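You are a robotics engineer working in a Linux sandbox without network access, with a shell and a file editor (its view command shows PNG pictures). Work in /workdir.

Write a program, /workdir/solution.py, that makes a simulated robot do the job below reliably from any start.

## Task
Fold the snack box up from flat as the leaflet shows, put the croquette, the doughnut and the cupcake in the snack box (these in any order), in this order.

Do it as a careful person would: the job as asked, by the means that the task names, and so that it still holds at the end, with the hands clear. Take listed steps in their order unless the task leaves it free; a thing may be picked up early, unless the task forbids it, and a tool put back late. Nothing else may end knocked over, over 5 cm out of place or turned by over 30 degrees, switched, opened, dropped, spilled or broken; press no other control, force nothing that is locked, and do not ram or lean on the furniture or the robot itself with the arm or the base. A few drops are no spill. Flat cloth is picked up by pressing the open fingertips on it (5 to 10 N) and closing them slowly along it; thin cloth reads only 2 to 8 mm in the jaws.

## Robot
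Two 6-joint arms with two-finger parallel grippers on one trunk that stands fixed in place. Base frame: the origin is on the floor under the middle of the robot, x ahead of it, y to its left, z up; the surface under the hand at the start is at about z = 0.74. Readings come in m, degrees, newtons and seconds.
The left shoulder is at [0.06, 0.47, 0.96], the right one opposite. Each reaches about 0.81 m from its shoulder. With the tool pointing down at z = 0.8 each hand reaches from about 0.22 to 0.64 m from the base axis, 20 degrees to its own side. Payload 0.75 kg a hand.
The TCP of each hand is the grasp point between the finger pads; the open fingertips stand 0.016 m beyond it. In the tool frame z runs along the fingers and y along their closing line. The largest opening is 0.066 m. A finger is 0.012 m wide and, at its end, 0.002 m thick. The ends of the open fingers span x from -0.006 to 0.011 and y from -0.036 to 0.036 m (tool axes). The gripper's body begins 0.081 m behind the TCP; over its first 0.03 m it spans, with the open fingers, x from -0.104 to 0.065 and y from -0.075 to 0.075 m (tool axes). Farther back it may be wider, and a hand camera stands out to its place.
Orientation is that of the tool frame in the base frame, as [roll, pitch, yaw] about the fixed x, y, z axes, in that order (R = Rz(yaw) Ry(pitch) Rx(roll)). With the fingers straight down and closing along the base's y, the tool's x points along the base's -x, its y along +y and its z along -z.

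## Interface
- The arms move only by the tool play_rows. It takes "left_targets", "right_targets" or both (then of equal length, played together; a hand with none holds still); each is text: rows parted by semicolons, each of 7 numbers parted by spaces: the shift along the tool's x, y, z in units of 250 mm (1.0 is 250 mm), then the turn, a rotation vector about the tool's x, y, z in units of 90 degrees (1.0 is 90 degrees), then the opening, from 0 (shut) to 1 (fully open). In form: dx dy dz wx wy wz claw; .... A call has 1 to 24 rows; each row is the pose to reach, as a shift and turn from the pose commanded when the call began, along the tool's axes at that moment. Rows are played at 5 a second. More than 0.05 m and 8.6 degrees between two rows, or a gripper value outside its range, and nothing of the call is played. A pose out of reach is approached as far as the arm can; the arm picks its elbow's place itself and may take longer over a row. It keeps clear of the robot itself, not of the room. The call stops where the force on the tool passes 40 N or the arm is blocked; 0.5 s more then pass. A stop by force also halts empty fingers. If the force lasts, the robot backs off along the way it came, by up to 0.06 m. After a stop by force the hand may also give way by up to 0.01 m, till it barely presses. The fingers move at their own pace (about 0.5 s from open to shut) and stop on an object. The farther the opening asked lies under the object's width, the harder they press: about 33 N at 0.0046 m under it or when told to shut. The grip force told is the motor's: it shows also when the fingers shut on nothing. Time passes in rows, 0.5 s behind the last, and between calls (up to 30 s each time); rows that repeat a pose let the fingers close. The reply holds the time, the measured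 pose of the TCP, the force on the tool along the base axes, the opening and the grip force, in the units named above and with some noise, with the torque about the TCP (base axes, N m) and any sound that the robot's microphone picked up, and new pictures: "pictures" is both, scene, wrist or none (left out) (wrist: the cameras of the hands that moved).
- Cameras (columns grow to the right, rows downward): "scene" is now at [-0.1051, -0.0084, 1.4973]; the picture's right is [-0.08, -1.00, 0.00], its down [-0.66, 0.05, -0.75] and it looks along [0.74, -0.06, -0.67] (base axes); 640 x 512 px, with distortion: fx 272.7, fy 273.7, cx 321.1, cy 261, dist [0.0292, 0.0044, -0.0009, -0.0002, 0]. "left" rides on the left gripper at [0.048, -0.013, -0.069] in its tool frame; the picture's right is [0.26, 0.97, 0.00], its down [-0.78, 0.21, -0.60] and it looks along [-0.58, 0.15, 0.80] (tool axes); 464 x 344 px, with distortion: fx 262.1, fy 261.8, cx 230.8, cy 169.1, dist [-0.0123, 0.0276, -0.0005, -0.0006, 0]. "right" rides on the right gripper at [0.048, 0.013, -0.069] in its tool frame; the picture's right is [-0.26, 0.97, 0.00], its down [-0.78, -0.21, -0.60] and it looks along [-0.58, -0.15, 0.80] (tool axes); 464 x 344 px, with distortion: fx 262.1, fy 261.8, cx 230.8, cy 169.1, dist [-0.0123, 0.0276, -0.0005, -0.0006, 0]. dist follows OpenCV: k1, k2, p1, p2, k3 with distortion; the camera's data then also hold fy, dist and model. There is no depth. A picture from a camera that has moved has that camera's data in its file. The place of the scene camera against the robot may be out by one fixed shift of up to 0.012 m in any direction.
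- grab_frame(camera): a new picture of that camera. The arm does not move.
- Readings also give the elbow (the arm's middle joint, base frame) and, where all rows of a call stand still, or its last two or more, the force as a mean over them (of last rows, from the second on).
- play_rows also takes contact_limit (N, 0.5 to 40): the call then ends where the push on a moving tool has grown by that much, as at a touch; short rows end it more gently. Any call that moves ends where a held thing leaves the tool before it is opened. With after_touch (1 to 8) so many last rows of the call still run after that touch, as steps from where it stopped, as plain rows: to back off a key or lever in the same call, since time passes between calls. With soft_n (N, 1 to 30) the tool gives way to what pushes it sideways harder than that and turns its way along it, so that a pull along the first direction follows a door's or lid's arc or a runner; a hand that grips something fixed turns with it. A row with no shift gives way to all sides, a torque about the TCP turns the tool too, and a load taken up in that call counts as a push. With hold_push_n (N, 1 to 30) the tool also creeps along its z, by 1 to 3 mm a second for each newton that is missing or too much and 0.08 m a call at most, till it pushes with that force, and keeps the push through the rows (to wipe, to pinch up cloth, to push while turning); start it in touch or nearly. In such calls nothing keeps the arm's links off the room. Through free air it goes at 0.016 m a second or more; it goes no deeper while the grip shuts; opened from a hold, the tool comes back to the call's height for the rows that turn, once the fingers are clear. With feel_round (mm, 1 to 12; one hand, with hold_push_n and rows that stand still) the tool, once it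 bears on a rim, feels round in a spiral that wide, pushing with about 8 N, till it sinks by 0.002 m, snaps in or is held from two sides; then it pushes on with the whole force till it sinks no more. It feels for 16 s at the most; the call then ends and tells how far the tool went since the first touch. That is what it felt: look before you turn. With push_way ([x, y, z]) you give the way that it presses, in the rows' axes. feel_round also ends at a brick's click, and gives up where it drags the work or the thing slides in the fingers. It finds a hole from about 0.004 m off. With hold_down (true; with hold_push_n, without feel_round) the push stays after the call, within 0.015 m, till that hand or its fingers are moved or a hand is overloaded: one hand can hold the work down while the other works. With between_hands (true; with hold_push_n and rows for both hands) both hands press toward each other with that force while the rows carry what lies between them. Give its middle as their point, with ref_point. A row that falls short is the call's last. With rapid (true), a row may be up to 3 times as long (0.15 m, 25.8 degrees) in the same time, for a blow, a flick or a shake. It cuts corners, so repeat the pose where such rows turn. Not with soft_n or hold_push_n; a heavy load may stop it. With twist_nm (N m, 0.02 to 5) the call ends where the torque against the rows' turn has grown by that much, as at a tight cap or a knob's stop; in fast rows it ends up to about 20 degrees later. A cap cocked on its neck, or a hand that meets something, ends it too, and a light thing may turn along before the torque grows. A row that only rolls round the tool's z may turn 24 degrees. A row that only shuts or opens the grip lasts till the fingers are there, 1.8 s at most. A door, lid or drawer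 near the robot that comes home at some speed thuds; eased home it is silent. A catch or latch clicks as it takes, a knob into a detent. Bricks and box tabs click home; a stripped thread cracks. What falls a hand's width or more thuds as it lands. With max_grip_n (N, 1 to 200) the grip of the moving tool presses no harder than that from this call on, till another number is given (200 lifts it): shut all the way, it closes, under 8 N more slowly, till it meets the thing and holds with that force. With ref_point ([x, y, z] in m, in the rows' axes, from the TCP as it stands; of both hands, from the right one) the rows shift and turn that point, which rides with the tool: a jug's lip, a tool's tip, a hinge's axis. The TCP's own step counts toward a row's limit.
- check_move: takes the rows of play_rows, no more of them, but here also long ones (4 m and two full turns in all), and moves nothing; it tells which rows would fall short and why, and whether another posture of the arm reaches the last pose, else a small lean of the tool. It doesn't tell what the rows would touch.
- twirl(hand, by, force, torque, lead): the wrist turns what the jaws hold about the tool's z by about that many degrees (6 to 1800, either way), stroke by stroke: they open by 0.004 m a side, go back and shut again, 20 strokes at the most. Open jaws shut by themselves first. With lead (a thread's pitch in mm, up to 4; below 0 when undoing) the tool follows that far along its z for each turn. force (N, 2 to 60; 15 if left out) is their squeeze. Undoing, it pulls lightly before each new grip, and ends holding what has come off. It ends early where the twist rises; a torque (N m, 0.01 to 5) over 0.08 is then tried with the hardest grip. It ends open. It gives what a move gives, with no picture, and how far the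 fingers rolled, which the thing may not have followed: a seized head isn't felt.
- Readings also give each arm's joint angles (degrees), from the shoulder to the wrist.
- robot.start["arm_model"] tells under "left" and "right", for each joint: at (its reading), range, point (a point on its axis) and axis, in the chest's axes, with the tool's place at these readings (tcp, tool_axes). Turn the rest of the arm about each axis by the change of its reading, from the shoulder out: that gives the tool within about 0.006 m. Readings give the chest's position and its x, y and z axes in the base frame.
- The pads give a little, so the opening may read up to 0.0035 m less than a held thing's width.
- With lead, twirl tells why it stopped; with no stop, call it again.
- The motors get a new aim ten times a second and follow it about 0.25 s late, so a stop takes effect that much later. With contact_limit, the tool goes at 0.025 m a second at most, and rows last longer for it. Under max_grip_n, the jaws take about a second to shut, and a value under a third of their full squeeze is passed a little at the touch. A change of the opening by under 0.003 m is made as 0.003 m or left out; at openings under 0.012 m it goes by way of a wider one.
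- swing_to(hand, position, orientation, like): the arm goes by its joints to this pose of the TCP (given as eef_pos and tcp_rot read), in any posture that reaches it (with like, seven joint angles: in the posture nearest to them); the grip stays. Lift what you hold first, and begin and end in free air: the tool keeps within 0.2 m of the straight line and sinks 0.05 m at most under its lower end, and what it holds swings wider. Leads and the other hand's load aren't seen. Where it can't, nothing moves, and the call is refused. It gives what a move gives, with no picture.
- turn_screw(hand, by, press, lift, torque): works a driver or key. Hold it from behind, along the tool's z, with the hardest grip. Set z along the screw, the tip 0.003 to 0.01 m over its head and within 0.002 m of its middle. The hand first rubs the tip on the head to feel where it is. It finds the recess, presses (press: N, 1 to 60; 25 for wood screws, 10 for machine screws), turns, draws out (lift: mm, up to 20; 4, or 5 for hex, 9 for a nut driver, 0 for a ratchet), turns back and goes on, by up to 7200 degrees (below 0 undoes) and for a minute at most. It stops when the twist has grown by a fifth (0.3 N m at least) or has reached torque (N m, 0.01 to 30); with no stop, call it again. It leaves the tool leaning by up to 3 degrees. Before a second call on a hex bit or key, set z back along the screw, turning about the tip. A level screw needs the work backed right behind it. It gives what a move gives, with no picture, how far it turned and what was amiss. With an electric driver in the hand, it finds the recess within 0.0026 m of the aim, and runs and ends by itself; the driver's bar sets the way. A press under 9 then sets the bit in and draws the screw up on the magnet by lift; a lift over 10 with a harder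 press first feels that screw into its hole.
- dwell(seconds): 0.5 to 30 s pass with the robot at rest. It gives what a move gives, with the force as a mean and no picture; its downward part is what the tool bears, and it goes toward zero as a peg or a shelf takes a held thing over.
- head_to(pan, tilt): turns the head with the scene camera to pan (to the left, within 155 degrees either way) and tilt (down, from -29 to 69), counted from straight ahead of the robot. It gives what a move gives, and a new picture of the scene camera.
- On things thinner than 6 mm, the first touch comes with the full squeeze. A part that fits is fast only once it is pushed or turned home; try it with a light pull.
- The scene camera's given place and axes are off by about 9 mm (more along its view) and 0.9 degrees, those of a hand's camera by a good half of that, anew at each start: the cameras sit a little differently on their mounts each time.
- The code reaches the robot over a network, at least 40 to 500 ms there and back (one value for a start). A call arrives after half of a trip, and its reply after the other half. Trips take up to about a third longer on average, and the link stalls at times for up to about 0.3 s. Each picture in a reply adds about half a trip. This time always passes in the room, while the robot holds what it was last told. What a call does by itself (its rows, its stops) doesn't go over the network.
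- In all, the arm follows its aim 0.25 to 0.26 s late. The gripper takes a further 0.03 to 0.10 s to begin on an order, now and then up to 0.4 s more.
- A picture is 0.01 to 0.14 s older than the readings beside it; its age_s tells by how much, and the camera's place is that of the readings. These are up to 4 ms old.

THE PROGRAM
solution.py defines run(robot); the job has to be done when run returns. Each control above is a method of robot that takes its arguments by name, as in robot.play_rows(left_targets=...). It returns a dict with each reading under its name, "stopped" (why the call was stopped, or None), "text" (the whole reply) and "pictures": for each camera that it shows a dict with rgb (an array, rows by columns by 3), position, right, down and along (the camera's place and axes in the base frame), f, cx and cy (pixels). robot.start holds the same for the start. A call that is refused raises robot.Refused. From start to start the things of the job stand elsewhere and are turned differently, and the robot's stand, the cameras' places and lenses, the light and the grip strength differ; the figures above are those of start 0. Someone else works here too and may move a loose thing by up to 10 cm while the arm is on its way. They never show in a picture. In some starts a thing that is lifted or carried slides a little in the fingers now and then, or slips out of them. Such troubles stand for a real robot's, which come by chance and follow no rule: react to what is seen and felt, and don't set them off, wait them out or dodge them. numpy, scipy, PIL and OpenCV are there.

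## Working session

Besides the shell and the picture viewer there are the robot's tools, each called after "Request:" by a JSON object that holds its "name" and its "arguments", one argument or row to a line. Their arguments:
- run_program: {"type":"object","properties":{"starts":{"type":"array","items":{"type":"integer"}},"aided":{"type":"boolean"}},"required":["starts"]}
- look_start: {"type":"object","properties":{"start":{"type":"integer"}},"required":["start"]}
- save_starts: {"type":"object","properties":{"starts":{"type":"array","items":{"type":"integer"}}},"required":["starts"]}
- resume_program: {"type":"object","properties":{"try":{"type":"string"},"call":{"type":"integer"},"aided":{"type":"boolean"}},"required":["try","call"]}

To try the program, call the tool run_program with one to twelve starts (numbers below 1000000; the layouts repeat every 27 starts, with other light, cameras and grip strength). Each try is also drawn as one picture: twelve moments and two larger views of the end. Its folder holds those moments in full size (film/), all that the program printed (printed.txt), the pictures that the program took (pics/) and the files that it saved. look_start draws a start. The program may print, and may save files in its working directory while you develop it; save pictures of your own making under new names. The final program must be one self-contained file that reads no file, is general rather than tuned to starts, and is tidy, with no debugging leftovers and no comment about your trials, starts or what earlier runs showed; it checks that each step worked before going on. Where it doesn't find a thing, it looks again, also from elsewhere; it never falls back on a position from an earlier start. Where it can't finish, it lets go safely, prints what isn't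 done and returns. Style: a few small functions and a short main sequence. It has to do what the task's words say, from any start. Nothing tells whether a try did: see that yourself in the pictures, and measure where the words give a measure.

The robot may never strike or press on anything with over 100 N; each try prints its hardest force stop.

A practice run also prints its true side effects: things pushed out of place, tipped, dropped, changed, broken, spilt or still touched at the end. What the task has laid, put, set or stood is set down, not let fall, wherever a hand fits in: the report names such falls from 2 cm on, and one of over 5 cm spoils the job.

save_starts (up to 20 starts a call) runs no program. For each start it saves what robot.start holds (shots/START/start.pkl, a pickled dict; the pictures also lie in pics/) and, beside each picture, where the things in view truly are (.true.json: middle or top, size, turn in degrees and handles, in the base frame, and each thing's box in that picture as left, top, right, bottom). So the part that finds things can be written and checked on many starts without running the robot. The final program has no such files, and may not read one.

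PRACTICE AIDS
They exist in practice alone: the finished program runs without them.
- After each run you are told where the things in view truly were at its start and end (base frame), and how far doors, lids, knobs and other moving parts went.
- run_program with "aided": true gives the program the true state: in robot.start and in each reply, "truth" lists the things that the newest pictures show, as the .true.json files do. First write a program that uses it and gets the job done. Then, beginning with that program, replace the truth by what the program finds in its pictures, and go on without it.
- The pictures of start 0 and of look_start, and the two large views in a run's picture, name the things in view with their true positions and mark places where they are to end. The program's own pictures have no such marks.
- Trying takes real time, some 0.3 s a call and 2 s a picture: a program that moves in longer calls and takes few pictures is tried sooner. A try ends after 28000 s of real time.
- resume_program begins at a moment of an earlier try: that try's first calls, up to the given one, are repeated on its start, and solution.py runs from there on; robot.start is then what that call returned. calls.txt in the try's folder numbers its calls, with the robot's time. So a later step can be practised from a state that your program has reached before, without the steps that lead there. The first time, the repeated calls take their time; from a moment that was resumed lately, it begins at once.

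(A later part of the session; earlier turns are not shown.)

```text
truly, at the start (base frame, m): snack box middle [0.482, 0.097, 0.741], turned -136.0 degrees; croquette middle [0.579, -0.261, 0.759], turned -73.0 degrees; snack box inside top [0.485, 0.094, 0.743], turned -136.0 degrees; doughnut middle [0.498, -0.286, 0.756], turned -73.0 degrees; cupcake middle [0.413, -0.312, 0.763], turned -73.0 degrees; snack box right front ear middle [0.33, 0.075, 0.741], turned to 0.0 degrees (shut 90.0, open 0.0); snack box right outer wall middle [0.394, 0.012, 0.741], turned to 0.0 degrees (shut 90.0, open 0.0); snack box front wall middle [0.419, 0.162, 0.741], turned to 0.0 degrees (shut 90.0, open 0.0); snack box right wall top middle [0.374, -0.007, 0.741], turned to 0.0 degrees (shut 90.0, open 0.0); snack box right inner wall middle [0.355, -0.026, 0.741], turned to 0.0 degrees (shut 90.0, open 0.0); cake tray middle [0.498, -0.286, 0.746], turned -73.0 degrees; snack box right back ear middle [0.455, -0.054, 0.741], turned to 0.0 degrees (shut 90.0, open 0.0); snack box back wall middle [0.545, 0.032, 0.741], turned to 0.0 degrees (shut 90.0, open 0.0); snack box left front ear middle [0.509, 0.248, 0.741], turned to 0.0 degrees (shut 90.0, open 0.0); snack box left outer wall middle [0.57, 0.182, 0.741], turned to 0.0 degrees (shut 90.0, open 0.0); snack box left wall top middle [0.59, 0.201, 0.741], turned to 0.0 degrees (shut 90.0, open 0.0)
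truly, at the end (base frame, m): snack box middle [0.393, 0.03, 0.741], turned 178.0 degrees; croquette middle [0.387, 0.019, 0.758], turned -92.0 degrees; snack box inside top [0.393, 0.026, 0.743], turned 178.0 degrees; doughnut middle [0.439, 0.03, 0.755], turned -98.0 degrees; cupcake middle [0.331, 0.025, 0.762], turned -102.0 degrees; cake tray middle [0.497, -0.286, 0.746], turned -73.0 degrees; snack box front wall middle [0.396, 0.096, 0.766], turned to 89.5 degrees (shut 90.0, open 0.0); snack box right wall top middle [0.298, 0.034, 0.79], turned to 87.2 degrees (shut 90.0, open 0.0); snack box right inner wall middle [0.302, 0.033, 0.766], turned to 92.0 degrees (shut 90.0, open 0.0); snack box right outer wall middle [0.294, 0.034, 0.766], turned to 89.4 degrees (shut 90.0, open 0.0); snack box back wall middle [0.39, -0.037, 0.766], turned to 90.2 degrees (shut 90.0, open 0.0); snack box left front ear middle [0.489, 0.063, 0.765], turned to 89.6 degrees (shut 90.0, open 0.0); snack box left wall top middle [0.488, 0.026, 0.79], turned to 80.9 degrees (shut 90.0, open 0.0); snack box left inner wall middle [0.484, 0.026, 0.767], turned to 98.1 degrees (shut 90.0, open 0.0); snack box left outer wall middle [0.491, 0.025, 0.766], turned to 89.5 degrees (shut 90.0, open 0.0)
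truly, parts that move: snack box right front ear turns from 90 (shut) to 0 (open) degrees: 0 at the start, -16.1 to 138.8 on the way, 89.5 at the end; snack box right outer wall turns from 90 (shut) to 0 (open) degrees: 0 at the start, -0.1 to 90.8 on the way, 89.4 at the end; snack box front wall turns from 90 (shut) to 0 (open) degrees: 0 at the start, 0 to 143.8 on the way, 89.5 at the end; snack box right wall top turns from 90 (shut) to 0 (open) degrees: 0 at the start, -0.1 to 99.4 on the way, 87.2 at the end; snack box right inner wall turns from 90 (shut) to 0 (open) degrees: 0 at the start, 0 to 98.9 on the way, 92 at the end; snack box right back ear turns from 90 (shut) to 0 (open) degrees: 0 at the start, 0 to 144.8 on the way, 89.6 at the end; snack box back wall turns from 90 (shut) to 0 (open) degrees: 0 at the start, 0 to 128.4 on the way, 90.2 at the end; snack box left front ear turns from 90 (shut) to 0 (open) degrees: 0 at the start, -16.1 to 144.8 on the way, 89.6 at the end
The box is folded and the food is in it.

start 1054: the program ran to its end; ended at 1095 s after 640 calls; force stops 0; side effects: none; picture: runs/095_start1054/film.png
truly, at the start (base frame, m): snack box middle [0.386, 0.157, 0.741], turned -69.0 degrees; croquette middle [0.473, -0.161, 0.759], turned -86.0 degrees; snack box inside top [0.39, 0.158, 0.743], turned -69.0 degrees; doughnut middle [0.388, -0.167, 0.756], turned -86.0 degrees; cupcake middle [0.3, -0.173, 0.763], turned -86.0 degrees; snack box front wall middle [0.302, 0.125, 0.741], turned to 0.0 degrees (shut 90.0, open 0.0); snack box right front ear middle [0.347, 0.009, 0.741], turned to 0.0 degrees (shut 90.0, open 0.0); snack box left front ear middle [0.258, 0.241, 0.741], turned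 to 0.0 degrees (shut 90.0, open 0.0); snack box right outer wall middle [0.43, 0.043, 0.741], turned to 0.0 degrees (shut 90.0, open 0.0); snack box left outer wall middle [0.342, 0.271, 0.741], turned to 0.0 degrees (shut 90.0, open 0.0); snack box back wall middle [0.471, 0.19, 0.741], turned to 0.0 degrees (shut 90.0, open 0.0); snack box right wall top middle [0.44, 0.017, 0.741], turned to 0.0 degrees (shut 90.0, open 0.0); snack box left wall top middle [0.333, 0.297, 0.741], turned to 0.0 degrees (shut 90.0, open 0.0); snack box right inner wall middle [0.45, -0.008, 0.741], turned to 0.0 degrees (shut 90.0, open 0.0); snack box left inner wall middle [0.323, 0.322, 0.741], turned to 0.0 degrees (shut 90.0, open 0.0); cake tray middle [0.388, -0.167, 0.746], turned -86.0 degrees
truly, at the end (base frame, m): snack box middle [0.392, 0.041, 0.741], turned 178.0 degrees; croquette middle [0.386, 0.04, 0.758], turned -92.0 degrees; snack box inside top [0.391, 0.037, 0.743], turned 178.0 degrees; doughnut middle [0.446, 0.045, 0.755], turned -131.0 degrees; cupcake middle [0.337, 0.042, 0.762], turned -138.0 degrees; cake tray middle [0.388, -0.167, 0.746], turned -86.0 degrees; snack box front wall middle [0.394, 0.108, 0.766], turned to 89.5 degrees (shut 90.0, open 0.0); snack box right wall top middle [0.296, 0.045, 0.79], turned to 89.5 degrees (shut 90.0, open 0.0); snack box right inner wall middle [0.3, 0.045, 0.766], turned to 89.7 degrees (shut 90.0, open 0.0); snack box right outer wall middle [0.293, 0.045, 0.766], turned to 89.4 degrees (shut 90.0, open 0.0); snack box left front ear middle [0.488, 0.074, 0.765], turned to 89.6 degrees (shut 90.0, open 0.0); snack box back wall middle [0.389, -0.025, 0.766], turned to 90.2 degrees (shut 90.0, open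 0.0); snack box leaflet middle [0.673, 0.185, 0.873], turned -88.0 degrees; snack box left wall top middle [0.487, 0.037, 0.79], turned to 82.7 degrees (shut 90.0, open 0.0); snack box left inner wall middle [0.483, 0.037, 0.767], turned to 96.4 degrees (shut 90.0, open 0.0); snack box left outer wall middle [0.49, 0.037, 0.766], turned to 89.4 degrees (shut 90.0, open 0.0)
truly, parts that move: snack box front wall turns from 90 (shut) to 0 (open) degrees: 0 at the start, 0 to 146.1 on the way, 89.5 at the end; snack box right front ear turns from 90 (shut) to 0 (open) degrees: 0 at the start, -22 to 139.4 on the way, 89.6 at the end; snack box left front ear turns from 90 (shut) to 0 (open) degrees: 0 at the start, -22 to 139.2 on the way, 89.6 at the end; snack box right outer wall turns from 90 (shut) to 0 (open) degrees: 0 at the start, 0 to 90.9 on the way, 89.4 at the end; snack box left outer wall turns from 90 (shut) to 0 (open) degrees: 0 at the start, 0 to 90.8 on the way, 89.4 at the end; snack box back wall turns from 90 (shut) to 0 (open) degrees: 0 at the start, 0 to 124.5 on the way, 90.2 at the end; snack box right wall top turns from 90 (shut) to 0 (open) degrees: 0 at the start, -0.1 to 99.7 on the way, 89.5 at the end; snack box left wall top turns from 90 (shut) to 0 (open) degrees: 0 at the start, -0.1 to 99.6 on the way, 82.7 at the end
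The box is folded and the food is in it.

start 1055: the program ran to its end; ended at 1109 s after 630 calls; force stops 2, the hardest at 44 N; side effects: none; picture: runs/095_start1055/film.png
truly, at the start (base frame, m): snack box middle [0.42, 0.098, 0.741], turned -82.0 degrees; croquette middle [0.436, -0.241, 0.759], turned 42.0 degrees; snack box inside top [0.424, 0.099, 0.743], turned -82.0 degrees; doughnut middle [0.493, -0.305, 0.756], turned 42.0 degrees; cupcake middle [0.551, -0.371, 0.763], turned 42.0 degrees; snack box front wall middle [0.331, 0.086, 0.741], turned to 0.0 degrees (shut 90.0, open 0.0); snack box right front ear middle [0.349, -0.037, 0.741], turned to 0.0 degrees (shut 90.0, open 0.0); snack box right outer wall middle [0.437, -0.023, 0.741], turned to 0.0 degrees (shut 90.0, open 0.0); snack box left front ear middle [0.315, 0.209, 0.741], turned to 0.0 degrees (shut 90.0, open 0.0); snack box left outer wall middle [0.404, 0.219, 0.741], turned to 0.0 degrees (shut 90.0, open 0.0); snack box right wall top middle [0.441, -0.05, 0.741], turned to 0.0 degrees (shut 90.0, open 0.0); snack box back wall middle [0.51, 0.111, 0.741], turned to 0.0 degrees (shut 90.0, open 0.0); snack box left wall top middle [0.4, 0.247, 0.741], turned to 0.0 degrees (shut 90.0, open 0.0); snack box right inner wall middle [0.445, -0.077, 0.741], turned to 0.0 degrees (shut 90.0, open 0.0); snack box right back ear middle [0.526, -0.013, 0.741], turned to 0.0 degrees (shut 90.0, open 0.0); snack box left inner wall middle [0.396, 0.273, 0.741], turned to 0.0 degrees (shut 90.0, open 0.0)
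truly, at the end (base frame, m): snack box middle [0.369, 0.051, 0.741], turned -179.0 degrees; croquette middle [0.37, 0.037, 0.758], turned 91.0 degrees; snack box inside top [0.369, 0.047, 0.743], turned -179.0 degrees; doughnut middle [0.428, 0.054, 0.755], turned 20.0 degrees; cupcake middle [0.316, 0.046, 0.762], turned 30.0 degrees; cake tray middle [0.492, -0.305, 0.746], turned 42.0 degrees; snack box front wall middle [0.368, 0.118, 0.766], turned to 89.5 degrees (shut 90.0, open 0.0); snack box right wall top middle [0.273, 0.05, 0.79], turned to 88.8 degrees (shut 90.0, open 0.0); snack box left front ear middle [0.463, 0.09, 0.765], turned to 89.6 degrees (shut 90.0, open 0.0); snack box right inner wall middle [0.277, 0.05, 0.766], turned to 90.3 degrees (shut 90.0, open 0.0); snack box right outer wall middle [0.27, 0.05, 0.766], turned to 89.4 degrees (shut 90.0, open 0.0); snack box left wall top middle [0.464, 0.052, 0.789], turned to 93.8 degrees (shut 90.0, open 0.0); snack box left inner wall middle [0.46, 0.052, 0.765], turned to 85.4 degrees (shut 90.0, open 0.0); snack box left outer wall middle [0.467, 0.052, 0.766], turned to 89.4 degrees (shut 90.0, open 0.0); snack box back wall middle [0.369, -0.015, 0.766], turned to 90.1 degrees (shut 90.0, open 0.0)
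truly, parts that move: snack box front wall turns from 90 (shut) to 0 (open) degrees: 0 at the start, 0 to 141.6 on the way, 89.5 at the end; snack box right front ear turns from 90 (shut) to 0 (open) degrees: 0 at the start, -10.7 to 141.9 on the way, 89.6 at the end; snack box right outer wall turns from 90 (shut) to 0 (open) degrees: 0 at the start, 0 to 92 on the way, 89.4 at the end; snack box left front ear turns from 90 (shut) to 0 (open) degrees: 0 at the start, -10.7 to 137.9 on the way, 89.6 at the end; snack box left outer wall turns from 90 (shut) to 0 (open) degrees: 0 at the start, 0 to 90.6 on the way, 89.4 at the end; snack box right wall top turns from 90 (shut) to 0 (open) degrees: 0 at the start, 0 to 95.9 on the way, 88.8 at the end; snack box back wall turns from 90 (shut) to 0 (open) degrees: 0 at the start, 0 to 130.7 on the way, 90.1 at the end; snack box left wall top turns from 90 (shut) to 0 (open) degrees: 0 at the start, 0 to 100.1 on the way, 93.8 at the end
The box is folded and the food is in it.

start 1056: the program ran to its end; ended at 1080 s after 671 calls; force stops 2, the hardest at 47 N; side effects: none; picture: runs/095_start1056/film.png
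truly, at the start (base frame, m): snack box middle [0.355, 0.101, 0.741], turned 69.0 degrees; croquette middle [0.458, -0.357, 0.759], turned -43.0 degrees; snack box inside top [0.351, 0.103, 0.743], turned 69.0 degrees; doughnut middle [0.4, -0.419, 0.756], turned -43.0 degrees; cupcake middle [0.34, -0.483, 0.763], turned -43.0 degrees; cake tray middle [0.4, -0.419, 0.746], turned -43.0 degrees; snack box left outer wall middle [0.311, -0.013, 0.741], turned to 0.0 degrees (shut 90.0, open 0.0); snack box left front ear middle [0.394, -0.047, 0.741], turned to 0.0 degrees (shut 90.0, open 0.0); snack box left wall top middle [0.301, -0.039, 0.741], turned to 0.0 degrees (shut 90.0, open 0.0); snack box left inner wall middle [0.292, -0.064, 0.741], turned to 0.0 degrees (shut 90.0, open 0.0); snack box front wall middle [0.44, 0.069, 0.741], turned to 0.0 degrees (shut 90.0, open 0.0); snack box left back ear middle [0.227, 0.017, 0.741], turned to 0.0 degrees (shut 90.0, open 0.0); snack box back wall middle [0.27, 0.134, 0.741], turned to 0.0 degrees (shut 90.0, open 0.0); snack box right outer wall middle [0.399, 0.216, 0.741], turned to 0.0 degrees (shut 90.0, open 0.0); snack box leaflet middle [0.65, 0.022, 0.873], turned -92.0 degrees; snack box right front ear middle [0.483, 0.186, 0.741], turned to 0.0 degrees (shut 90.0, open 0.0)
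truly, at the end (base frame, m): snack box middle [0.387, 0.058, 0.741], turned -1.0 degrees; croquette middle [0.458, -0.357, 0.759], turned -43.0 degrees; snack box inside top [0.387, 0.062, 0.743], turned -1.0 degrees; doughnut middle [0.4, -0.419, 0.756], turned -43.0 degrees; cupcake middle [0.34, -0.483, 0.763], turned -43.0 degrees; cake tray middle [0.4, -0.419, 0.746], turned -43.0 degrees; snack box back wall middle [0.388, 0.132, 0.765], turned to 72.3 degrees (shut 90.0, open 0.0); snack box left back ear middle [0.286, 0.105, 0.772], turned to 77.5 degrees (shut 90.0, open 0.0); snack box left inner wall middle [0.276, 0.059, 0.792], turned to 59.6 degrees (shut 90.0, open 0.0); snack box right back ear middle [0.491, 0.104, 0.772], turned to 73.2 degrees (shut 90.0, open 0.0); snack box left wall top middle [0.255, 0.059, 0.778], turned to 49.5 degrees (shut 90.0, open 0.0); snack box left outer wall middle [0.271, 0.059, 0.758], turned to 44.0 degrees (shut 90.0, open 0.0); snack box right inner wall middle [0.533, 0.057, 0.804], turned to 1.3 degrees (shut 90.0, open 0.0); snack box right wall top middle [0.519, 0.057, 0.781], turned to 8.2 degrees (shut 90.0, open 0.0); snack box left front ear middle [0.287, 0.014, 0.771], turned to 81.2 degrees (shut 90.0, open 0.0); snack box right outer wall middle [0.501, 0.057, 0.76], turned to 49.1 degrees (shut 90.0, open 0.0)
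truly, parts that move: snack box left outer wall turns from 90 (shut) to 0 (open) degrees: 0 at the start, 0 to 90.9 on the way, 44 at the end; snack box left front ear turns from 90 (shut) to 0 (open) degrees: 0 at the start, 0 to 139.3 on the way, 81.2 at the end; snack box left wall top turns from 90 (shut) to 0 (open) degrees: 0 at the start, 0 to 99.3 on the way, 49.5 at the end; snack box left inner wall turns from 90 (shut) to 0 (open) degrees: 0 at the start, 0 to 114.2 on the way, 59.6 at the end; snack box front wall turns from 90 (shut) to 0 (open) degrees: 0 at the start, 0 to 126.6 on the way, 74.1 at the end; snack box left back ear turns from 90 (shut) to 0 (open) degrees: 0 at the start, -17 to 140.2 on the way, 77.5 at the end; snack box back wall turns from 90 (shut) to 0 (open) degrees: 0 at the start, 0 to 144.1 on the way, 72.3 at the end; snack box right outer wall turns from 90 (shut) to 0 (open) degrees: 0 at the start, 0 to 91.6 on the way, 49.1 at the end
Stopped: the box is not to be seen
Not done: the croquette is not in the box; the cupcake is not in the box; the doughnut is not in the box

start 1057: the program ran to its end; ended at 1103 s after 679 calls; force stops 0; side effects: none; picture: runs/095_start1057/film.png
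truly, at the start (base frame, m): snack box middle [0.435, 0.036, 0.741], turned 133.0 degrees; croquette middle [0.503, -0.386, 0.759], turned -82.0 degrees; snack box inside top [0.432, 0.033, 0.743], turned 133.0 degrees; doughnut middle [0.419, -0.397, 0.756], turned -82.0 degrees; cupcake middle [0.332, -0.408, 0.763], turned -82.0 degrees; snack box back wall middle [0.369, -0.026, 0.741], turned to 0.0 degrees (shut 90.0, open 0.0); snack box right back ear middle [0.285, 0.065, 0.741], turned to 0.0 degrees (shut 90.0, open 0.0); snack box right outer wall middle [0.351, 0.125, 0.741], turned to 0.0 degrees (shut 90.0, open 0.0); snack box right wall top middle [0.332, 0.145, 0.741], turned to 0.0 degrees (shut 90.0, open 0.0); snack box right inner wall middle [0.314, 0.165, 0.741], turned to 0.0 degrees (shut 90.0, open 0.0); snack box left back ear middle [0.455, -0.115, 0.741], turned to 0.0 degrees (shut 90.0, open 0.0); snack box left outer wall middle [0.519, -0.053, 0.741], turned to 0.0 degrees (shut 90.0, open 0.0); snack box front wall middle [0.501, 0.098, 0.741], turned to 0.0 degrees (shut 90.0, open 0.0); snack box right front ear middle [0.415, 0.188, 0.741], turned to 0.0 degrees (shut 90.0, open 0.0); cake tray middle [0.419, -0.397, 0.746], turned -82.0 degrees; snack box left wall top middle [0.537, -0.073, 0.741], turned to 0.0 degrees (shut 90.0, open 0.0)
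truly, at the end (base frame, m): snack box middle [0.391, 0.022, 0.741], turned -3.0 degrees; croquette middle [0.389, 0.022, 0.758], turned -95.0 degrees; snack box inside top [0.391, 0.026, 0.743], turned -3.0 degrees; doughnut middle [0.446, 0.019, 0.755], turned -95.0 degrees; cupcake middle [0.334, 0.024, 0.762], turned -101.0 degrees; cake tray middle [0.419, -0.397, 0.746], turned -82.0 degrees; snack box back wall middle [0.394, 0.089, 0.766], turned to 89.5 degrees (shut 90.0, open 0.0); snack box front wall middle [0.387, -0.044, 0.766], turned to 90.5 degrees (shut 90.0, open 0.0); snack box left wall top middle [0.295, 0.027, 0.79], turned to 87.4 degrees (shut 90.0, open 0.0); snack box left inner wall middle [0.299, 0.027, 0.766], turned to 91.8 degrees (shut 90.0, open 0.0); snack box left outer wall middle [0.292, 0.027, 0.766], turned to 89.4 degrees (shut 90.0, open 0.0); snack box right back ear middle [0.488, 0.054, 0.765], turned to 89.6 degrees (shut 90.0, open 0.0); snack box right wall top middle [0.486, 0.017, 0.79], turned to 86.6 degrees (shut 90.0, open 0.0); snack box right inner wall middle [0.482, 0.017, 0.766], turned to 92.5 degrees (shut 90.0, open 0.0)
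truly, parts that move: snack box back wall turns from 90 (shut) to 0 (open) degrees: 0 at the start, 0 to 138.4 on the way, 89.5 at the end; snack box right back ear turns from 90 (shut) to 0 (open) degrees: 0 at the start, -8.2 to 141.5 on the way, 89.6 at the end; snack box right outer wall turns from 90 (shut) to 0 (open) degrees: 0 at the start, 0 to 90.6 on the way, 89.4 at the end; snack box right wall top turns from 90 (shut) to 0 (open) degrees: 0 at the start, -0.1 to 100.1 on the way, 86.6 at the end; snack box right inner wall turns from 90 (shut) to 0 (open) degrees: 0 at the start, 0 to 99.7 on the way, 92.5 at the end; snack box left back ear turns from 90 (shut) to 0 (open) degrees: 0 at the start, -8.2 to 133.9 on the way, 89.6 at the end; snack box left outer wall turns from 90 (shut) to 0 (open) degrees: 0 at the start, 0 to 90.9 on the way, 89.4 at the end; snack box front wall turns from 90 (shut) to 0 (open) degrees: 0 at the start, 0 to 128.1 on the way, 90.5 at the end
The box is folded and the food is in it.

start 1063: the program ran to its end; ended at 1199 s after 692 calls; force stops 0; side effects: none; picture: runs/095_start1063/film.png
truly, at the start (base frame, m): snack box middle [0.435, 0.247, 0.741], turned -80.0 degrees; croquette middle [0.476, -0.111, 0.759], turned -66.0 degrees; snack box inside top [0.439, 0.247, 0.743], turned -80.0 degrees; doughnut middle [0.398, -0.145, 0.756], turned -66.0 degrees; cupcake middle [0.318, -0.181, 0.763], turned -66.0 degrees; snack box front wall middle [0.346, 0.231, 0.741], turned to 0.0 degrees (shut 90.0, open 0.0); snack box right front ear middle [0.368, 0.109, 0.741], turned to 0.0 degrees (shut 90.0, open 0.0); snack box right outer wall middle [0.456, 0.126, 0.741], turned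 to 0.0 degrees (shut 90.0, open 0.0); snack box right wall top middle [0.461, 0.099, 0.741], turned to 0.0 degrees (shut 90.0, open 0.0); snack box back wall middle [0.525, 0.262, 0.741], turned to 0.0 degrees (shut 90.0, open 0.0); snack box left front ear middle [0.326, 0.354, 0.741], turned to 0.0 degrees (shut 90.0, open 0.0); snack box left outer wall middle [0.415, 0.367, 0.741], turned to 0.0 degrees (shut 90.0, open 0.0); snack box right inner wall middle [0.465, 0.072, 0.741], turned to 0.0 degrees (shut 90.0, open 0.0); snack box right back ear middle [0.545, 0.139, 0.741], turned to 0.0 degrees (shut 90.0, open 0.0); snack box left wall top middle [0.41, 0.394, 0.741], turned to 0.0 degrees (shut 90.0, open 0.0); snack box left back ear middle [0.503, 0.384, 0.741], turned to 0.0 degrees (shut 90.0, open 0.0)
truly, at the end (base frame, m): snack box middle [0.389, 0.025, 0.741], turned 180.0 degrees; croquette middle [0.385, 0.023, 0.758], turned -91.0 degrees; snack box inside top [0.389, 0.021, 0.743], turned 180.0 degrees; doughnut middle [0.334, 0.02, 0.755], turned -112.0 degrees; cupcake middle [0.441, 0.029, 0.762], turned -107.0 degrees; cake tray middle [0.403, -0.166, 0.746], turned -72.0 degrees; snack box front wall middle [0.39, 0.092, 0.766], turned to 89.5 degrees (shut 90.0, open 0.0); snack box right wall top middle [0.294, 0.026, 0.79], turned to 83.5 degrees (shut 90.0, open 0.0); snack box back wall middle [0.389, -0.041, 0.766], turned to 90.7 degrees (shut 90.0, open 0.0); snack box left front ear middle [0.484, 0.062, 0.765], turned to 89.6 degrees (shut 90.0, open 0.0); snack box right inner wall middle [0.298, 0.026, 0.767], turned to 95.6 degrees (shut 90.0, open 0.0); snack box right outer wall middle [0.291, 0.026, 0.766], turned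 to 89.4 degrees (shut 90.0, open 0.0); snack box leaflet middle [0.708, 0.235, 0.873], turned -92.0 degrees; snack box left wall top middle [0.484, 0.025, 0.79], turned to 89.7 degrees (shut 90.0, open 0.0); snack box left inner wall middle [0.481, 0.025, 0.766], turned to 89.4 degrees (shut 90.0, open 0.0); snack box left outer wall middle [0.488, 0.025, 0.766], turned to 89.4 degrees (shut 90.0, open 0.0)
truly, parts that move: snack box front wall turns from 90 (shut) to 0 (open) degrees: 0 at the start, 0 to 143.3 on the way, 89.5 at the end; snack box right front ear turns from 90 (shut) to 0 (open) degrees: 0 at the start, -14.5 to 137.3 on the way, 89.6 at the end; snack box right outer wall turns from 90 (shut) to 0 (open) degrees: 0 at the start, -1.5 to 90.8 on the way, 89.4 at the end; snack box right wall top turns from 90 (shut) to 0 (open) degrees: 0 at the start, -0.1 to 99 on the way, 83.5 at the end; snack box back wall turns from 90 (shut) to 0 (open) degrees: 0 at the start, 0 to 127.9 on the way, 90.7 at the end; snack box left front ear turns from 90 (shut) to 0 (open) degrees: 0 at the start, -14.5 to 135 on the way, 89.6 at the end; snack box left outer wall turns from 90 (shut) to 0 (open) degrees: 0 at the start, 0 to 90.6 on the way, 89.4 at the end; snack box right inner wall turns from 90 (shut) to 0 (open) degrees: 0 at the start, 0 to 108.5 on the way, 95.6 at the end
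The box is folded and the food is in it.
```

View /workdir/runs/095_start1056/film.png

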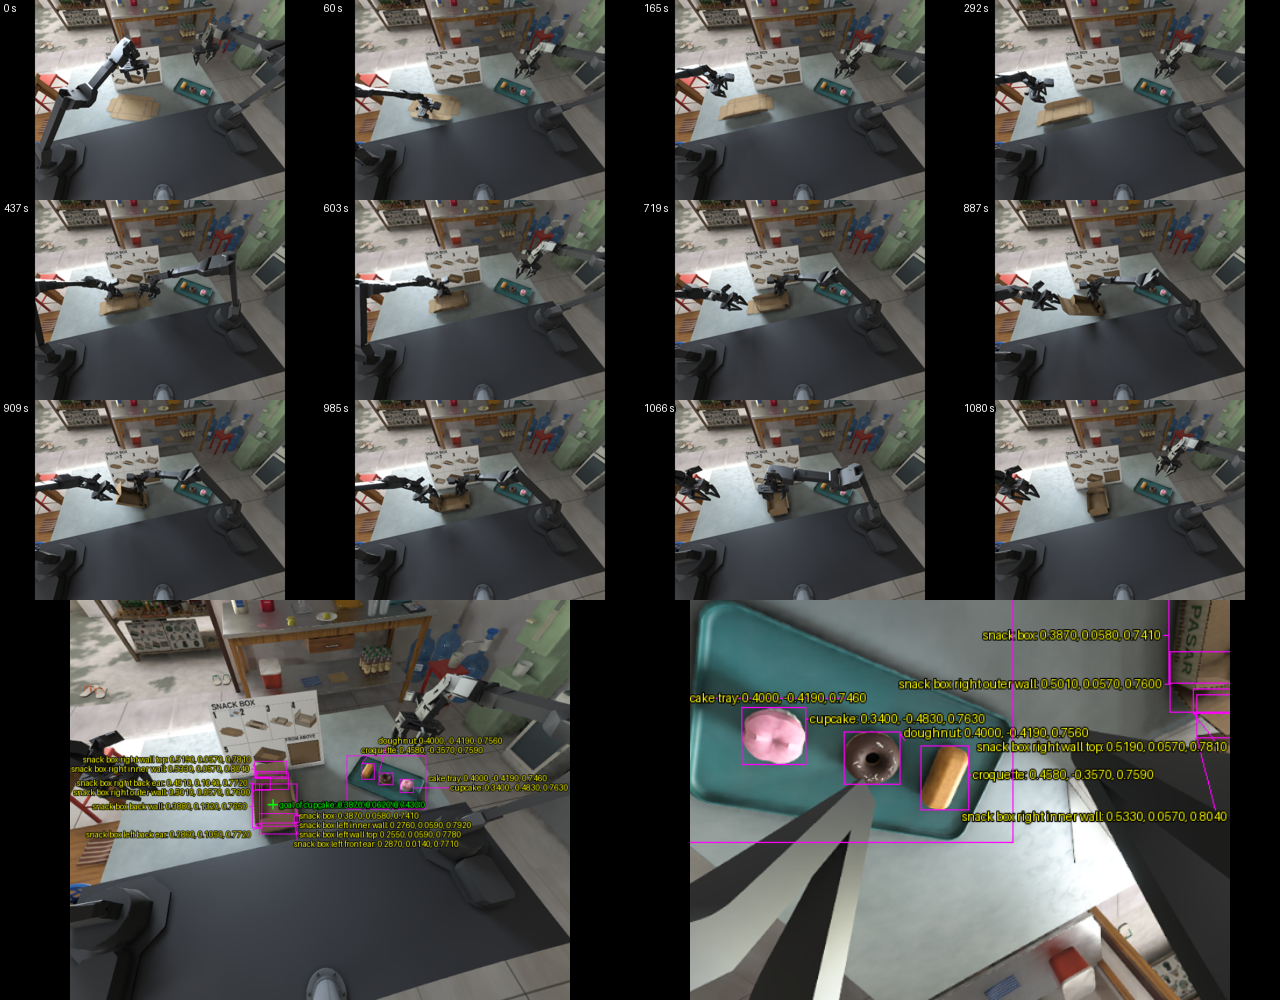

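```bash
cd /workdir; cat v/unaided.py; python3 v/unaided.py 95 2>&1 | head -60; ls runs/095_start1056; head -5 runs/095_start1056/calls.txt | cut -c1-300; grep -n -i "stop" runs/095_start10{50,55,56}/calls.txt | cut -c1-260 | head -40
```

```text
import sys,glob
for run in sys.argv[1:]:
  for d in sorted(glob.glob(f'/workdir/runs/{run}_start*')): print(d.split('/')[-1], open(d+'/printed.txt').read().strip().replace('\n',' | '))
calls.txt
film
film.png
pics
printed.txt
solution.py
1 2.3 s play_rows
2 5.7 s play_rows
3 5.7 s grab_frame
4 14.5 s play_rows
5 15.3 s play_rows
```

```bash
cd /workdir && cat src/e_ends.py
```

```text
# ---------------------------------------------------------------- the ends

# The inner fingertip's way over an end: millimetres out from the outer wall's crease and up, lean, opening in mm.
# A flap that has sprung back is creased already, and the outer finger has to stand it up first.
ROLL_STRAIGHT = [(78, 53, 35, 0), (45, 54, 35, 0), (23, 66, 35, 25), (4, 72, 35, 50), (-11, 73, 35, 50),
                 (-22, 68, 33, 50), (-31, 59, 28, 52), (-35, 47, 20, 54), (-34, 34, 10, 52), (-29, 20, 3, 48),
                 (-26, 6, 0, 44)]
ROLL_CREASED = [(25, 59, 33, 50), (-5, 58, 33, 50), (-25, 61, 33, 50), (-40, 64, 33, 50), (-46, 64, 33, 50),
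                (-43, 50, 18, 40), (-40, 36, 5, 35), (-38, 22, 0, 33), (-34, 8, 0, 30)]


def slanted(hand, box, lean=33):
    return down(box.far, (-hand.side * box.left, lean))


def look_at_end(hand, box, holder, free=(), guesses=()):
    free = [*free] if box.rigid else [('wall', 1), *free]
    return look(hand, box, slanted(hand, box), hand.side * box.left * 0.09, free, guesses, holder)


def sweep_ear(hand, box, side, first, last, radius):
    """A fingertip sweeps the ear round, from the angle first to the angle last, well past its place."""
    def at(deg):
        return tip_at(arc(crease, end, -out, deg, np.interp(deg, (10, 70), (radius, 0.047))), R)

    out, end, R = side * box.far, hand.side * box.left, slanted(hand, box, 38 if side > 0 else 33)
    crease = arc(box.centre + end * EAR_CREASE + out * HALF_WIDTH, out, UP, box.creases['wall', side], 0.012)
    p = at(first)[0] + out * (0.047 - radius) / 2
    hand.move((p + UP * 0.07, R, 0))
    hand.settle(p + UP * 0.05, R, 0)
    hand.settle(p, R, 0, step=0.015)
    if hand.follow(map(at, np.linspace(first, last, 14)[1:]), most=0.016, lag=0.032):
        hand.wait(5)
        hand.move(*map(at, np.linspace(last, 60, 7)), (at(60)[0] + UP * 0.06 + end * 0.03, R, 0), step=0.012)
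        box.creases['ear', side, hand.side] = 80
    else:
        p = hand.pose[0]
        hand.move((p + end * 0.02, R, 0), (p + end * 0.03 + UP * 0.07, R, 0), step=0.012)


def fold_ear(hand, box, holder, side):
    """An ear that springs back too far would block the end wall, so it is swept again, and further."""
    ear, last = ('ear', side, hand.side), 134
    for first, shorter in (-48, 0), (-70, 0.006), (-70, 0), (-70, 0.01):
        sweep_ear(hand, box, side, first, last, (0.045 if side < 0 else 0.037) - shorter)
        view, x = look_at_end(hand, box, holder, guesses=[{ear: 0}, {ear: 80}])
        box.creases[ear] = deg = view.ear_angle(x, box.creases, ear)
        if deg > 78 or deg and last == 145:
            return
        last = 145 if deg else last
    if not box.creases[ear]:
        raise Failed('an ear does not stay folded in')


def lift_flap(hand, box, holder):
    """The holder tips the box up; a finger goes under the end's flap and lifts it."""
    def at(out, up, lean=48):
        return tip_at(box.centre + end * (HALF_LENGTH + out) + UP * up, slanted(hand, box, lean), 1, end)

    end, (p, R) = hand.side * box.left, holder.pose
    pivot, Q = box.centre - end * 0.2, turn(np.cross(end, UP), 9.7)
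    holder.sync()
    holder.ease()
    holder.settle(p + UP * 0.006, R, 0, tolerance=0.003)
    hand.move(at(0.135, 0.1))
    holder.settle(pivot + Q @ (p - pivot), Q @ R, 0, swing=4)
    hand.settle(*at(0.125, 0.06), step=0.015)
    hand.settle(*at(0.076, 0.025), step=0.01)
    holder.move((p, R, 0), step=0.005, swing=2)
    holder.press(10, 8, hold_down=True)
    hand.follow([at(radius * cos(deg), radius * sin(deg), 55 - deg / 5)
                 for radius, deg in ((0.074, 32), (0.068, 45), (0.062, 60), (0.06, 75), (0.06, 88), (0.06, 98))])
    hand.wait(2)
    hand.move(at(0.016, 0.058, 37), at(0.042, 0.042, 37), at(0.125, 0.09, 37), step=0.012)
    hand.sync()


def raise_flap(hand, box, holder):
    outer = 'outer', hand.side
    for _ in range(4):
        steady(holder, box)
        lift_flap(hand, box, holder)
        box.creases[outer] = 49
        look_at_end(hand, box, holder, [outer], [{outer: 0}, {outer: 25}])
        if box.creases[outer] > 35:
            return
    raise Failed('an end wall does not come up')


def nudge_near_wall(hand, box):
    """Sets the free long wall upright, else its ear stands too high for the flap to roll over it."""
    def at(out, up):
        point = box.centre + hand.side * box.left * 0.06 - box.far * (HALF_WIDTH + out) + UP * up
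        return tip_at(point, slanted(hand, box))

    hand.move(at(0.04, 0.11))
    hand.settle(*at(0.04, 0.034), step=0.015, tolerance=0.003)
    hand.follow([at(out, 0.034) for out in (0.02, 0.01, 0.005)], most=0.008)
    hand.move(at(0.035, 0.04), at(0.04, 0.11), step=0.015)
    box.creases['wall', -1] = max(box.creases['wall', -1], 84)


def roll_flap(hand, box):
    """The inner finger rolls the flap over the ears and down; tells whether it got there."""
    end = hand.side * box.left
    way = ROLL_CREASED if box.creases['inner', hand.side] > 30 else ROLL_STRAIGHT
    (p, R, claw), *path = [tip_at(box.centre + end * HALF_LENGTH + (end * out + UP * up) / 1000,
                                  slanted(hand, box, lean), gap / 1000 / JAWS, -end) for out, up, lean, gap in way]
    hand.move((p + end * 0.015 + UP * 0.05, R, claw), (p + end * 0.015 + UP * 0.022, R, claw))
    hand.settle(p, R, claw)
    return hand.follow(path, relief=end * 0.004 + UP * 0.003)


def squeeze_flap(hand, box):
    """The jaws squeeze the rolled flap flat, rocking to ease its tabs over the floor; tells whether it is."""
    end = hand.side * box.left
    for claw in (0.5, 0.35, 0.25, 0.15, 0, 0):
        hand.move((hand.aim[0] + 0.5 * hand.give(hand.read('force') * LEVEL), None, claw), STAY, STAY, max_grip_n=200)
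    for lean in (8, 11, 14, 14):
        if hand.gap < 0.0115:
            break
        (p, R, _), Q = hand.aim, turn(np.cross(UP, end), lean)
        pivot = p + tip(R, hand.gap / JAWS, end)
        hand.move((pivot + Q @ (p - pivot), Q @ R, 0), STAY, STAY, (p, R, 0), STAY, STAY, swing=3)
    return 0.004 < hand.gap < 0.0115


def stroke_flap(hand, box, clicks):
    """The jaws take the squeezed flap higher up and draw its inner wall down, until so many clicks are heard.

    A light stroke mostly does; else a hard pinch near the top tilts inward, which lowers the inner finger.
    """
    def leaning(deg, claw):
        return tip_at(hand.aim[0] + tip(hand.aim[1]), slanted(hand, box, deg), claw)

    spot = (hand.pose[0] + tip(hand.pose[1])) * LEVEL + UP * TABLE
    for up, squeeze, lean in (0.017, 7, 0), (0.038, 200, 10), (0.041, 200, 10):
        if hand.clicks >= clicks:
            break
        hand.grip(0.19, 2)
        hand.sync()
        hand.settle(*tip_at(spot + UP * up, slanted(hand, box, 0), 0.19), tolerance=0.003)
        hand.move(leaning(lean, 0.19), swing=4)
        hand.grip(0, 6, max_grip_n=squeeze)
        hand.press(17, 7)
        if lean:
            hand.move(*(leaning(deg, 0) for deg in (-lean, -lean, -lean, 0)), swing=2, **hand.pressing(15))
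        hand.ease()


def press_flap(hand, box, p, R, clicks):
    """Presses the tabs fully home from above p; tries again where the fingertips slide off the narrow top."""
    for out in (0.001, 0.005, -0.003):
        top = p * LEVEL + UP * (TABLE + 0.076) + hand.side * box.left * out
        hand.settle(top + UP * 0.012, R, 0.05, tolerance=0.003)
        hand.settle(top, R, 0.05)
        hand.press(17, 8)
        lowest = hand.pose[0]
        hand.ease()
        hand.move((lowest * LEVEL + UP * (TABLE + 0.11), R, None), step=0.015)
        if lowest[2] > TABLE + 0.059 and hand.clicks >= clicks:
            break


def lock_flap(hand, box, holder):
    """Rolls the flap in until it stays there by its tabs; it only passes a held wall that is truly upright."""
    locked, *sprung = (flap_state(hand.side, *angles) for angles in ((90, 82, 99), (52, 55, 60), (51, 33, 70), (50,)))
    for aside in (0, 2, -2, 0):
        steady(holder, box, UPRIGHT + aside)
        look_at_end(hand, box, holder, [('outer', hand.side)])
        if not box.rigid:
            nudge_near_wall(hand, box)
        clicks = hand.clicks + 2
        squeezed = roll_flap(hand, box) and squeeze_flap(hand, box)
        if squeezed:
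            stroke_flap(hand, box, clicks)
        pinch = hand.pose
        hand.let_go(1)
        box.creases.update(locked if squeezed else sprung[0])
        look_at_end(hand, box, holder, guesses=[locked, *sprung, flap_state(hand.side, 35, 55)])
        if box.creases['inner', hand.side] > 90:
            box.creases.update({('wall', 1): 90, ('wall', -1): 88, **{('ear', s, hand.side): 90 for s in SIDES}})
            return press_flap(hand, box, *pinch, clicks)
    raise Failed('an end wall does not lock')


def fold_end(hand, box, holder, folding_spot, rolling_spot):
    """Ears in, outer wall up and inner wall rolled in, while the other hand holds the box."""
    hold(holder, box)
    slide(holder, box, folding_spot)
    steady(holder, box)
    look_at_end(hand, box, holder)
    for side in (-1, 1):
        fold_ear(hand, box, holder, side)
    raise_flap(hand, box, holder)
    slide(holder, box, rolling_spot)
    lock_flap(hand, box, holder)
```

```bash
cd /workdir && cat src/f_food.py | sed -n '/^def fold_box/,$p'; cat src/f_food.py | grep -n "^def "; ls runs/095_start1056/pics | wc -l; ls runs/095_start1056/pics | head -150 | tr '\n' ' '; awk '{print $1,$2,$4}' runs/095_start1056/calls.txt | grep -v play_rows | tr '\n' ';'
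```

```text
def fold_box(left, right, box):
    fold_long_walls(left, box)
    fold_end(right, box, left, RIGHT_END_FOLDING, RIGHT_END_ROLLING)
    right.park()
    slide(left, box, LEFT_END_FOLDING)
    left.let_go()
    left.park()
    fold_end(left, box, right, LEFT_END_FOLDING, LEFT_END_FOLDING)
    left.park()


def turn_box(hand, box, x):
    """Turns the held box so that the arm reaches all of its floor, and leaves it about x ahead."""
    slide(hand, box, (0.39, 0.09), -90)
    slide(hand, box, (x, 0.04), -90)
    hand.let_go()
    look_into(hand, box)


def withdraw(*hands):
    """Sets down what the hands still hold, lets go and parks them."""
    for hand in hands:
        hand.sync()
        if holds_food(hand):
            hand.shift(-UP * 0.1, step=0.005, contact_limit=3)
        if hand.pose[0][2] < TABLE + 0.1:
            hand.let_go(min(1, max(0.4, hand.gap / JAWS + 0.2)))
    for hand in hands:
        hand.park()


def run(robot):
    reply = dict(robot.start)
    left, right = Hand(robot, 'left', reply), Hand(robot, 'right', reply)
    undone = {'box': 'the box is not folded', **{food: f'the {food.name} is not in the box' for food in FOODS}}
    try:
        withdraw(right, left)
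        box = find_blank(robot)
        packing_x = max(0.38, box.place[0] - 0.09)
        fold_box(left, right, box)
        del undone['box']
        turn_box(right, box, packing_x)
        for food in FOODS:
            if pack(right, box, food):
                del undone[food]
    except (Failed, robot.Refused) as reason:
        print('Stopped:', reason)
    with contextlib.suppress(robot.Refused):
        withdraw(right, left)
    print('Not done: ' + '; '.join(undone.values()) if undone else 'The box is folded and the food is in it.')
21:def match_food(view, food, around, reach, allowed=lambda places: True):
46:def outward(hand, point):
50:def reaching(hand, point, R):
58:def survey(hand, box, food):
69:def hover(hand, at, bulge, height):
78:def home_in(hand, box, food, at, bulge):
98:def holds_food(hand):
102:def pick(hand, food, at, R):
118:def set_down(hand, food, p, R):
128:def free_place(hand, box, food):
146:def deliver(hand, box, food, p, R, box_seen):
160:def fetch(hand, box, food, deg):
185:def look_into(hand, box):
189:def match_inside(view, box, food):
197:def pack(hand, box, food):
217:def fold_box(left, right, box):
228:def turn_box(hand, box, x):
236:def withdraw(*hands):
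248:def run(robot):
164
000_left.json 000_left.png 000_right.json 000_right.png 000_scene.json 000_scene.png 004_scene.json 004_scene.png 007_left.json 007_left.png 007_scene.json 007_scene.png 018_left.json 018_left.png 018_scene.json 018_scene.png 053_left.json 053_left.png 053_scene.json 053_scene.png 085_left.json 085_left.png 085_scene.json 085_scene.png 113_left.json 113_left.png 113_scene.json 113_scene.png 115_left.json 115_left.png 115_scene.json 115_scene.png 152_left.json 152_left.png 152_scene.json 152_scene.png 185_left.json 185_left.png 185_scene.json 185_scene.png 205_left.json 205_left.png 205_scene.json 205_scene.png 232_left.json 232_left.png 232_scene.json 232_scene.png 234_left.json 234_left.png 234_scene.json 234_scene.png 251_right.json 251_right.png 251_scene.json 251_scene.png 276_right.json 276_right.png 276_scene.json 276_scene.png 302_right.json 302_right.png 302_scene.json 302_scene.png 328_right.json 328_right.png 328_scene.json 328_scene.png 337_right.json 337_right.png 337_scene.json 337_scene.png 398_right.json 398_right.png 398_scene.json 398_scene.png 434_right.json 434_right.png 434_scene.json 434_scene.png 436_right.json 436_right.png 436_scene.json 436_scene.png 452_left.json 452_left.png 452_scene.json 452_scene.png 474_left.json 474_left.png 474_scene.json 474_scene.png 499_left.json 499_left.png 499_scene.json 499_scene.png 523_left.json 523_left.png 523_scene.json 523_scene.png 544_left.json 544_left.png 544_scene.json 544_scene.png 570_left.json 570_left.png 570_scene.json 570_scene.png 579_left.json 579_left.png 579_scene.json 579_scene.png 581_left.json 581_left.png 581_scene.json 581_scene.png 603_left.json 603_left.png 603_scene.json 603_scene.png 605_left.json 605_left.png 605_scene.json 605_scene.png 608_left.json 608_left.png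 608_scene.json 608_scene.png 610_left.json 610_left.png 610_scene.json 610_scene.png 612_left.json 612_left.png 612_scene.json 612_scene.png 614_left.json 614_left.png 614_scene.json 614_scene.png 660_left.json 660_left.png 660_scene.json 660_scene.png 662_left.json 662_left.png 662_scene.json 662_scene.png 707_right.json 707_right.png 3 5.7 grab_frame;39 70.2 dwell;65 112.2 dwell;88 153.6 dwell;124 207.1 dwell;154 254.3 dwell;171 285.6 dwell;196 328.7 dwell;239 395.7 dwell;264 431.7 dwell;289 467.6 dwell;431 675.1 dwell;455 713.9 dwell;478 753.9 dwell;499 788.6 dwell;525 827.6 dwell;
```

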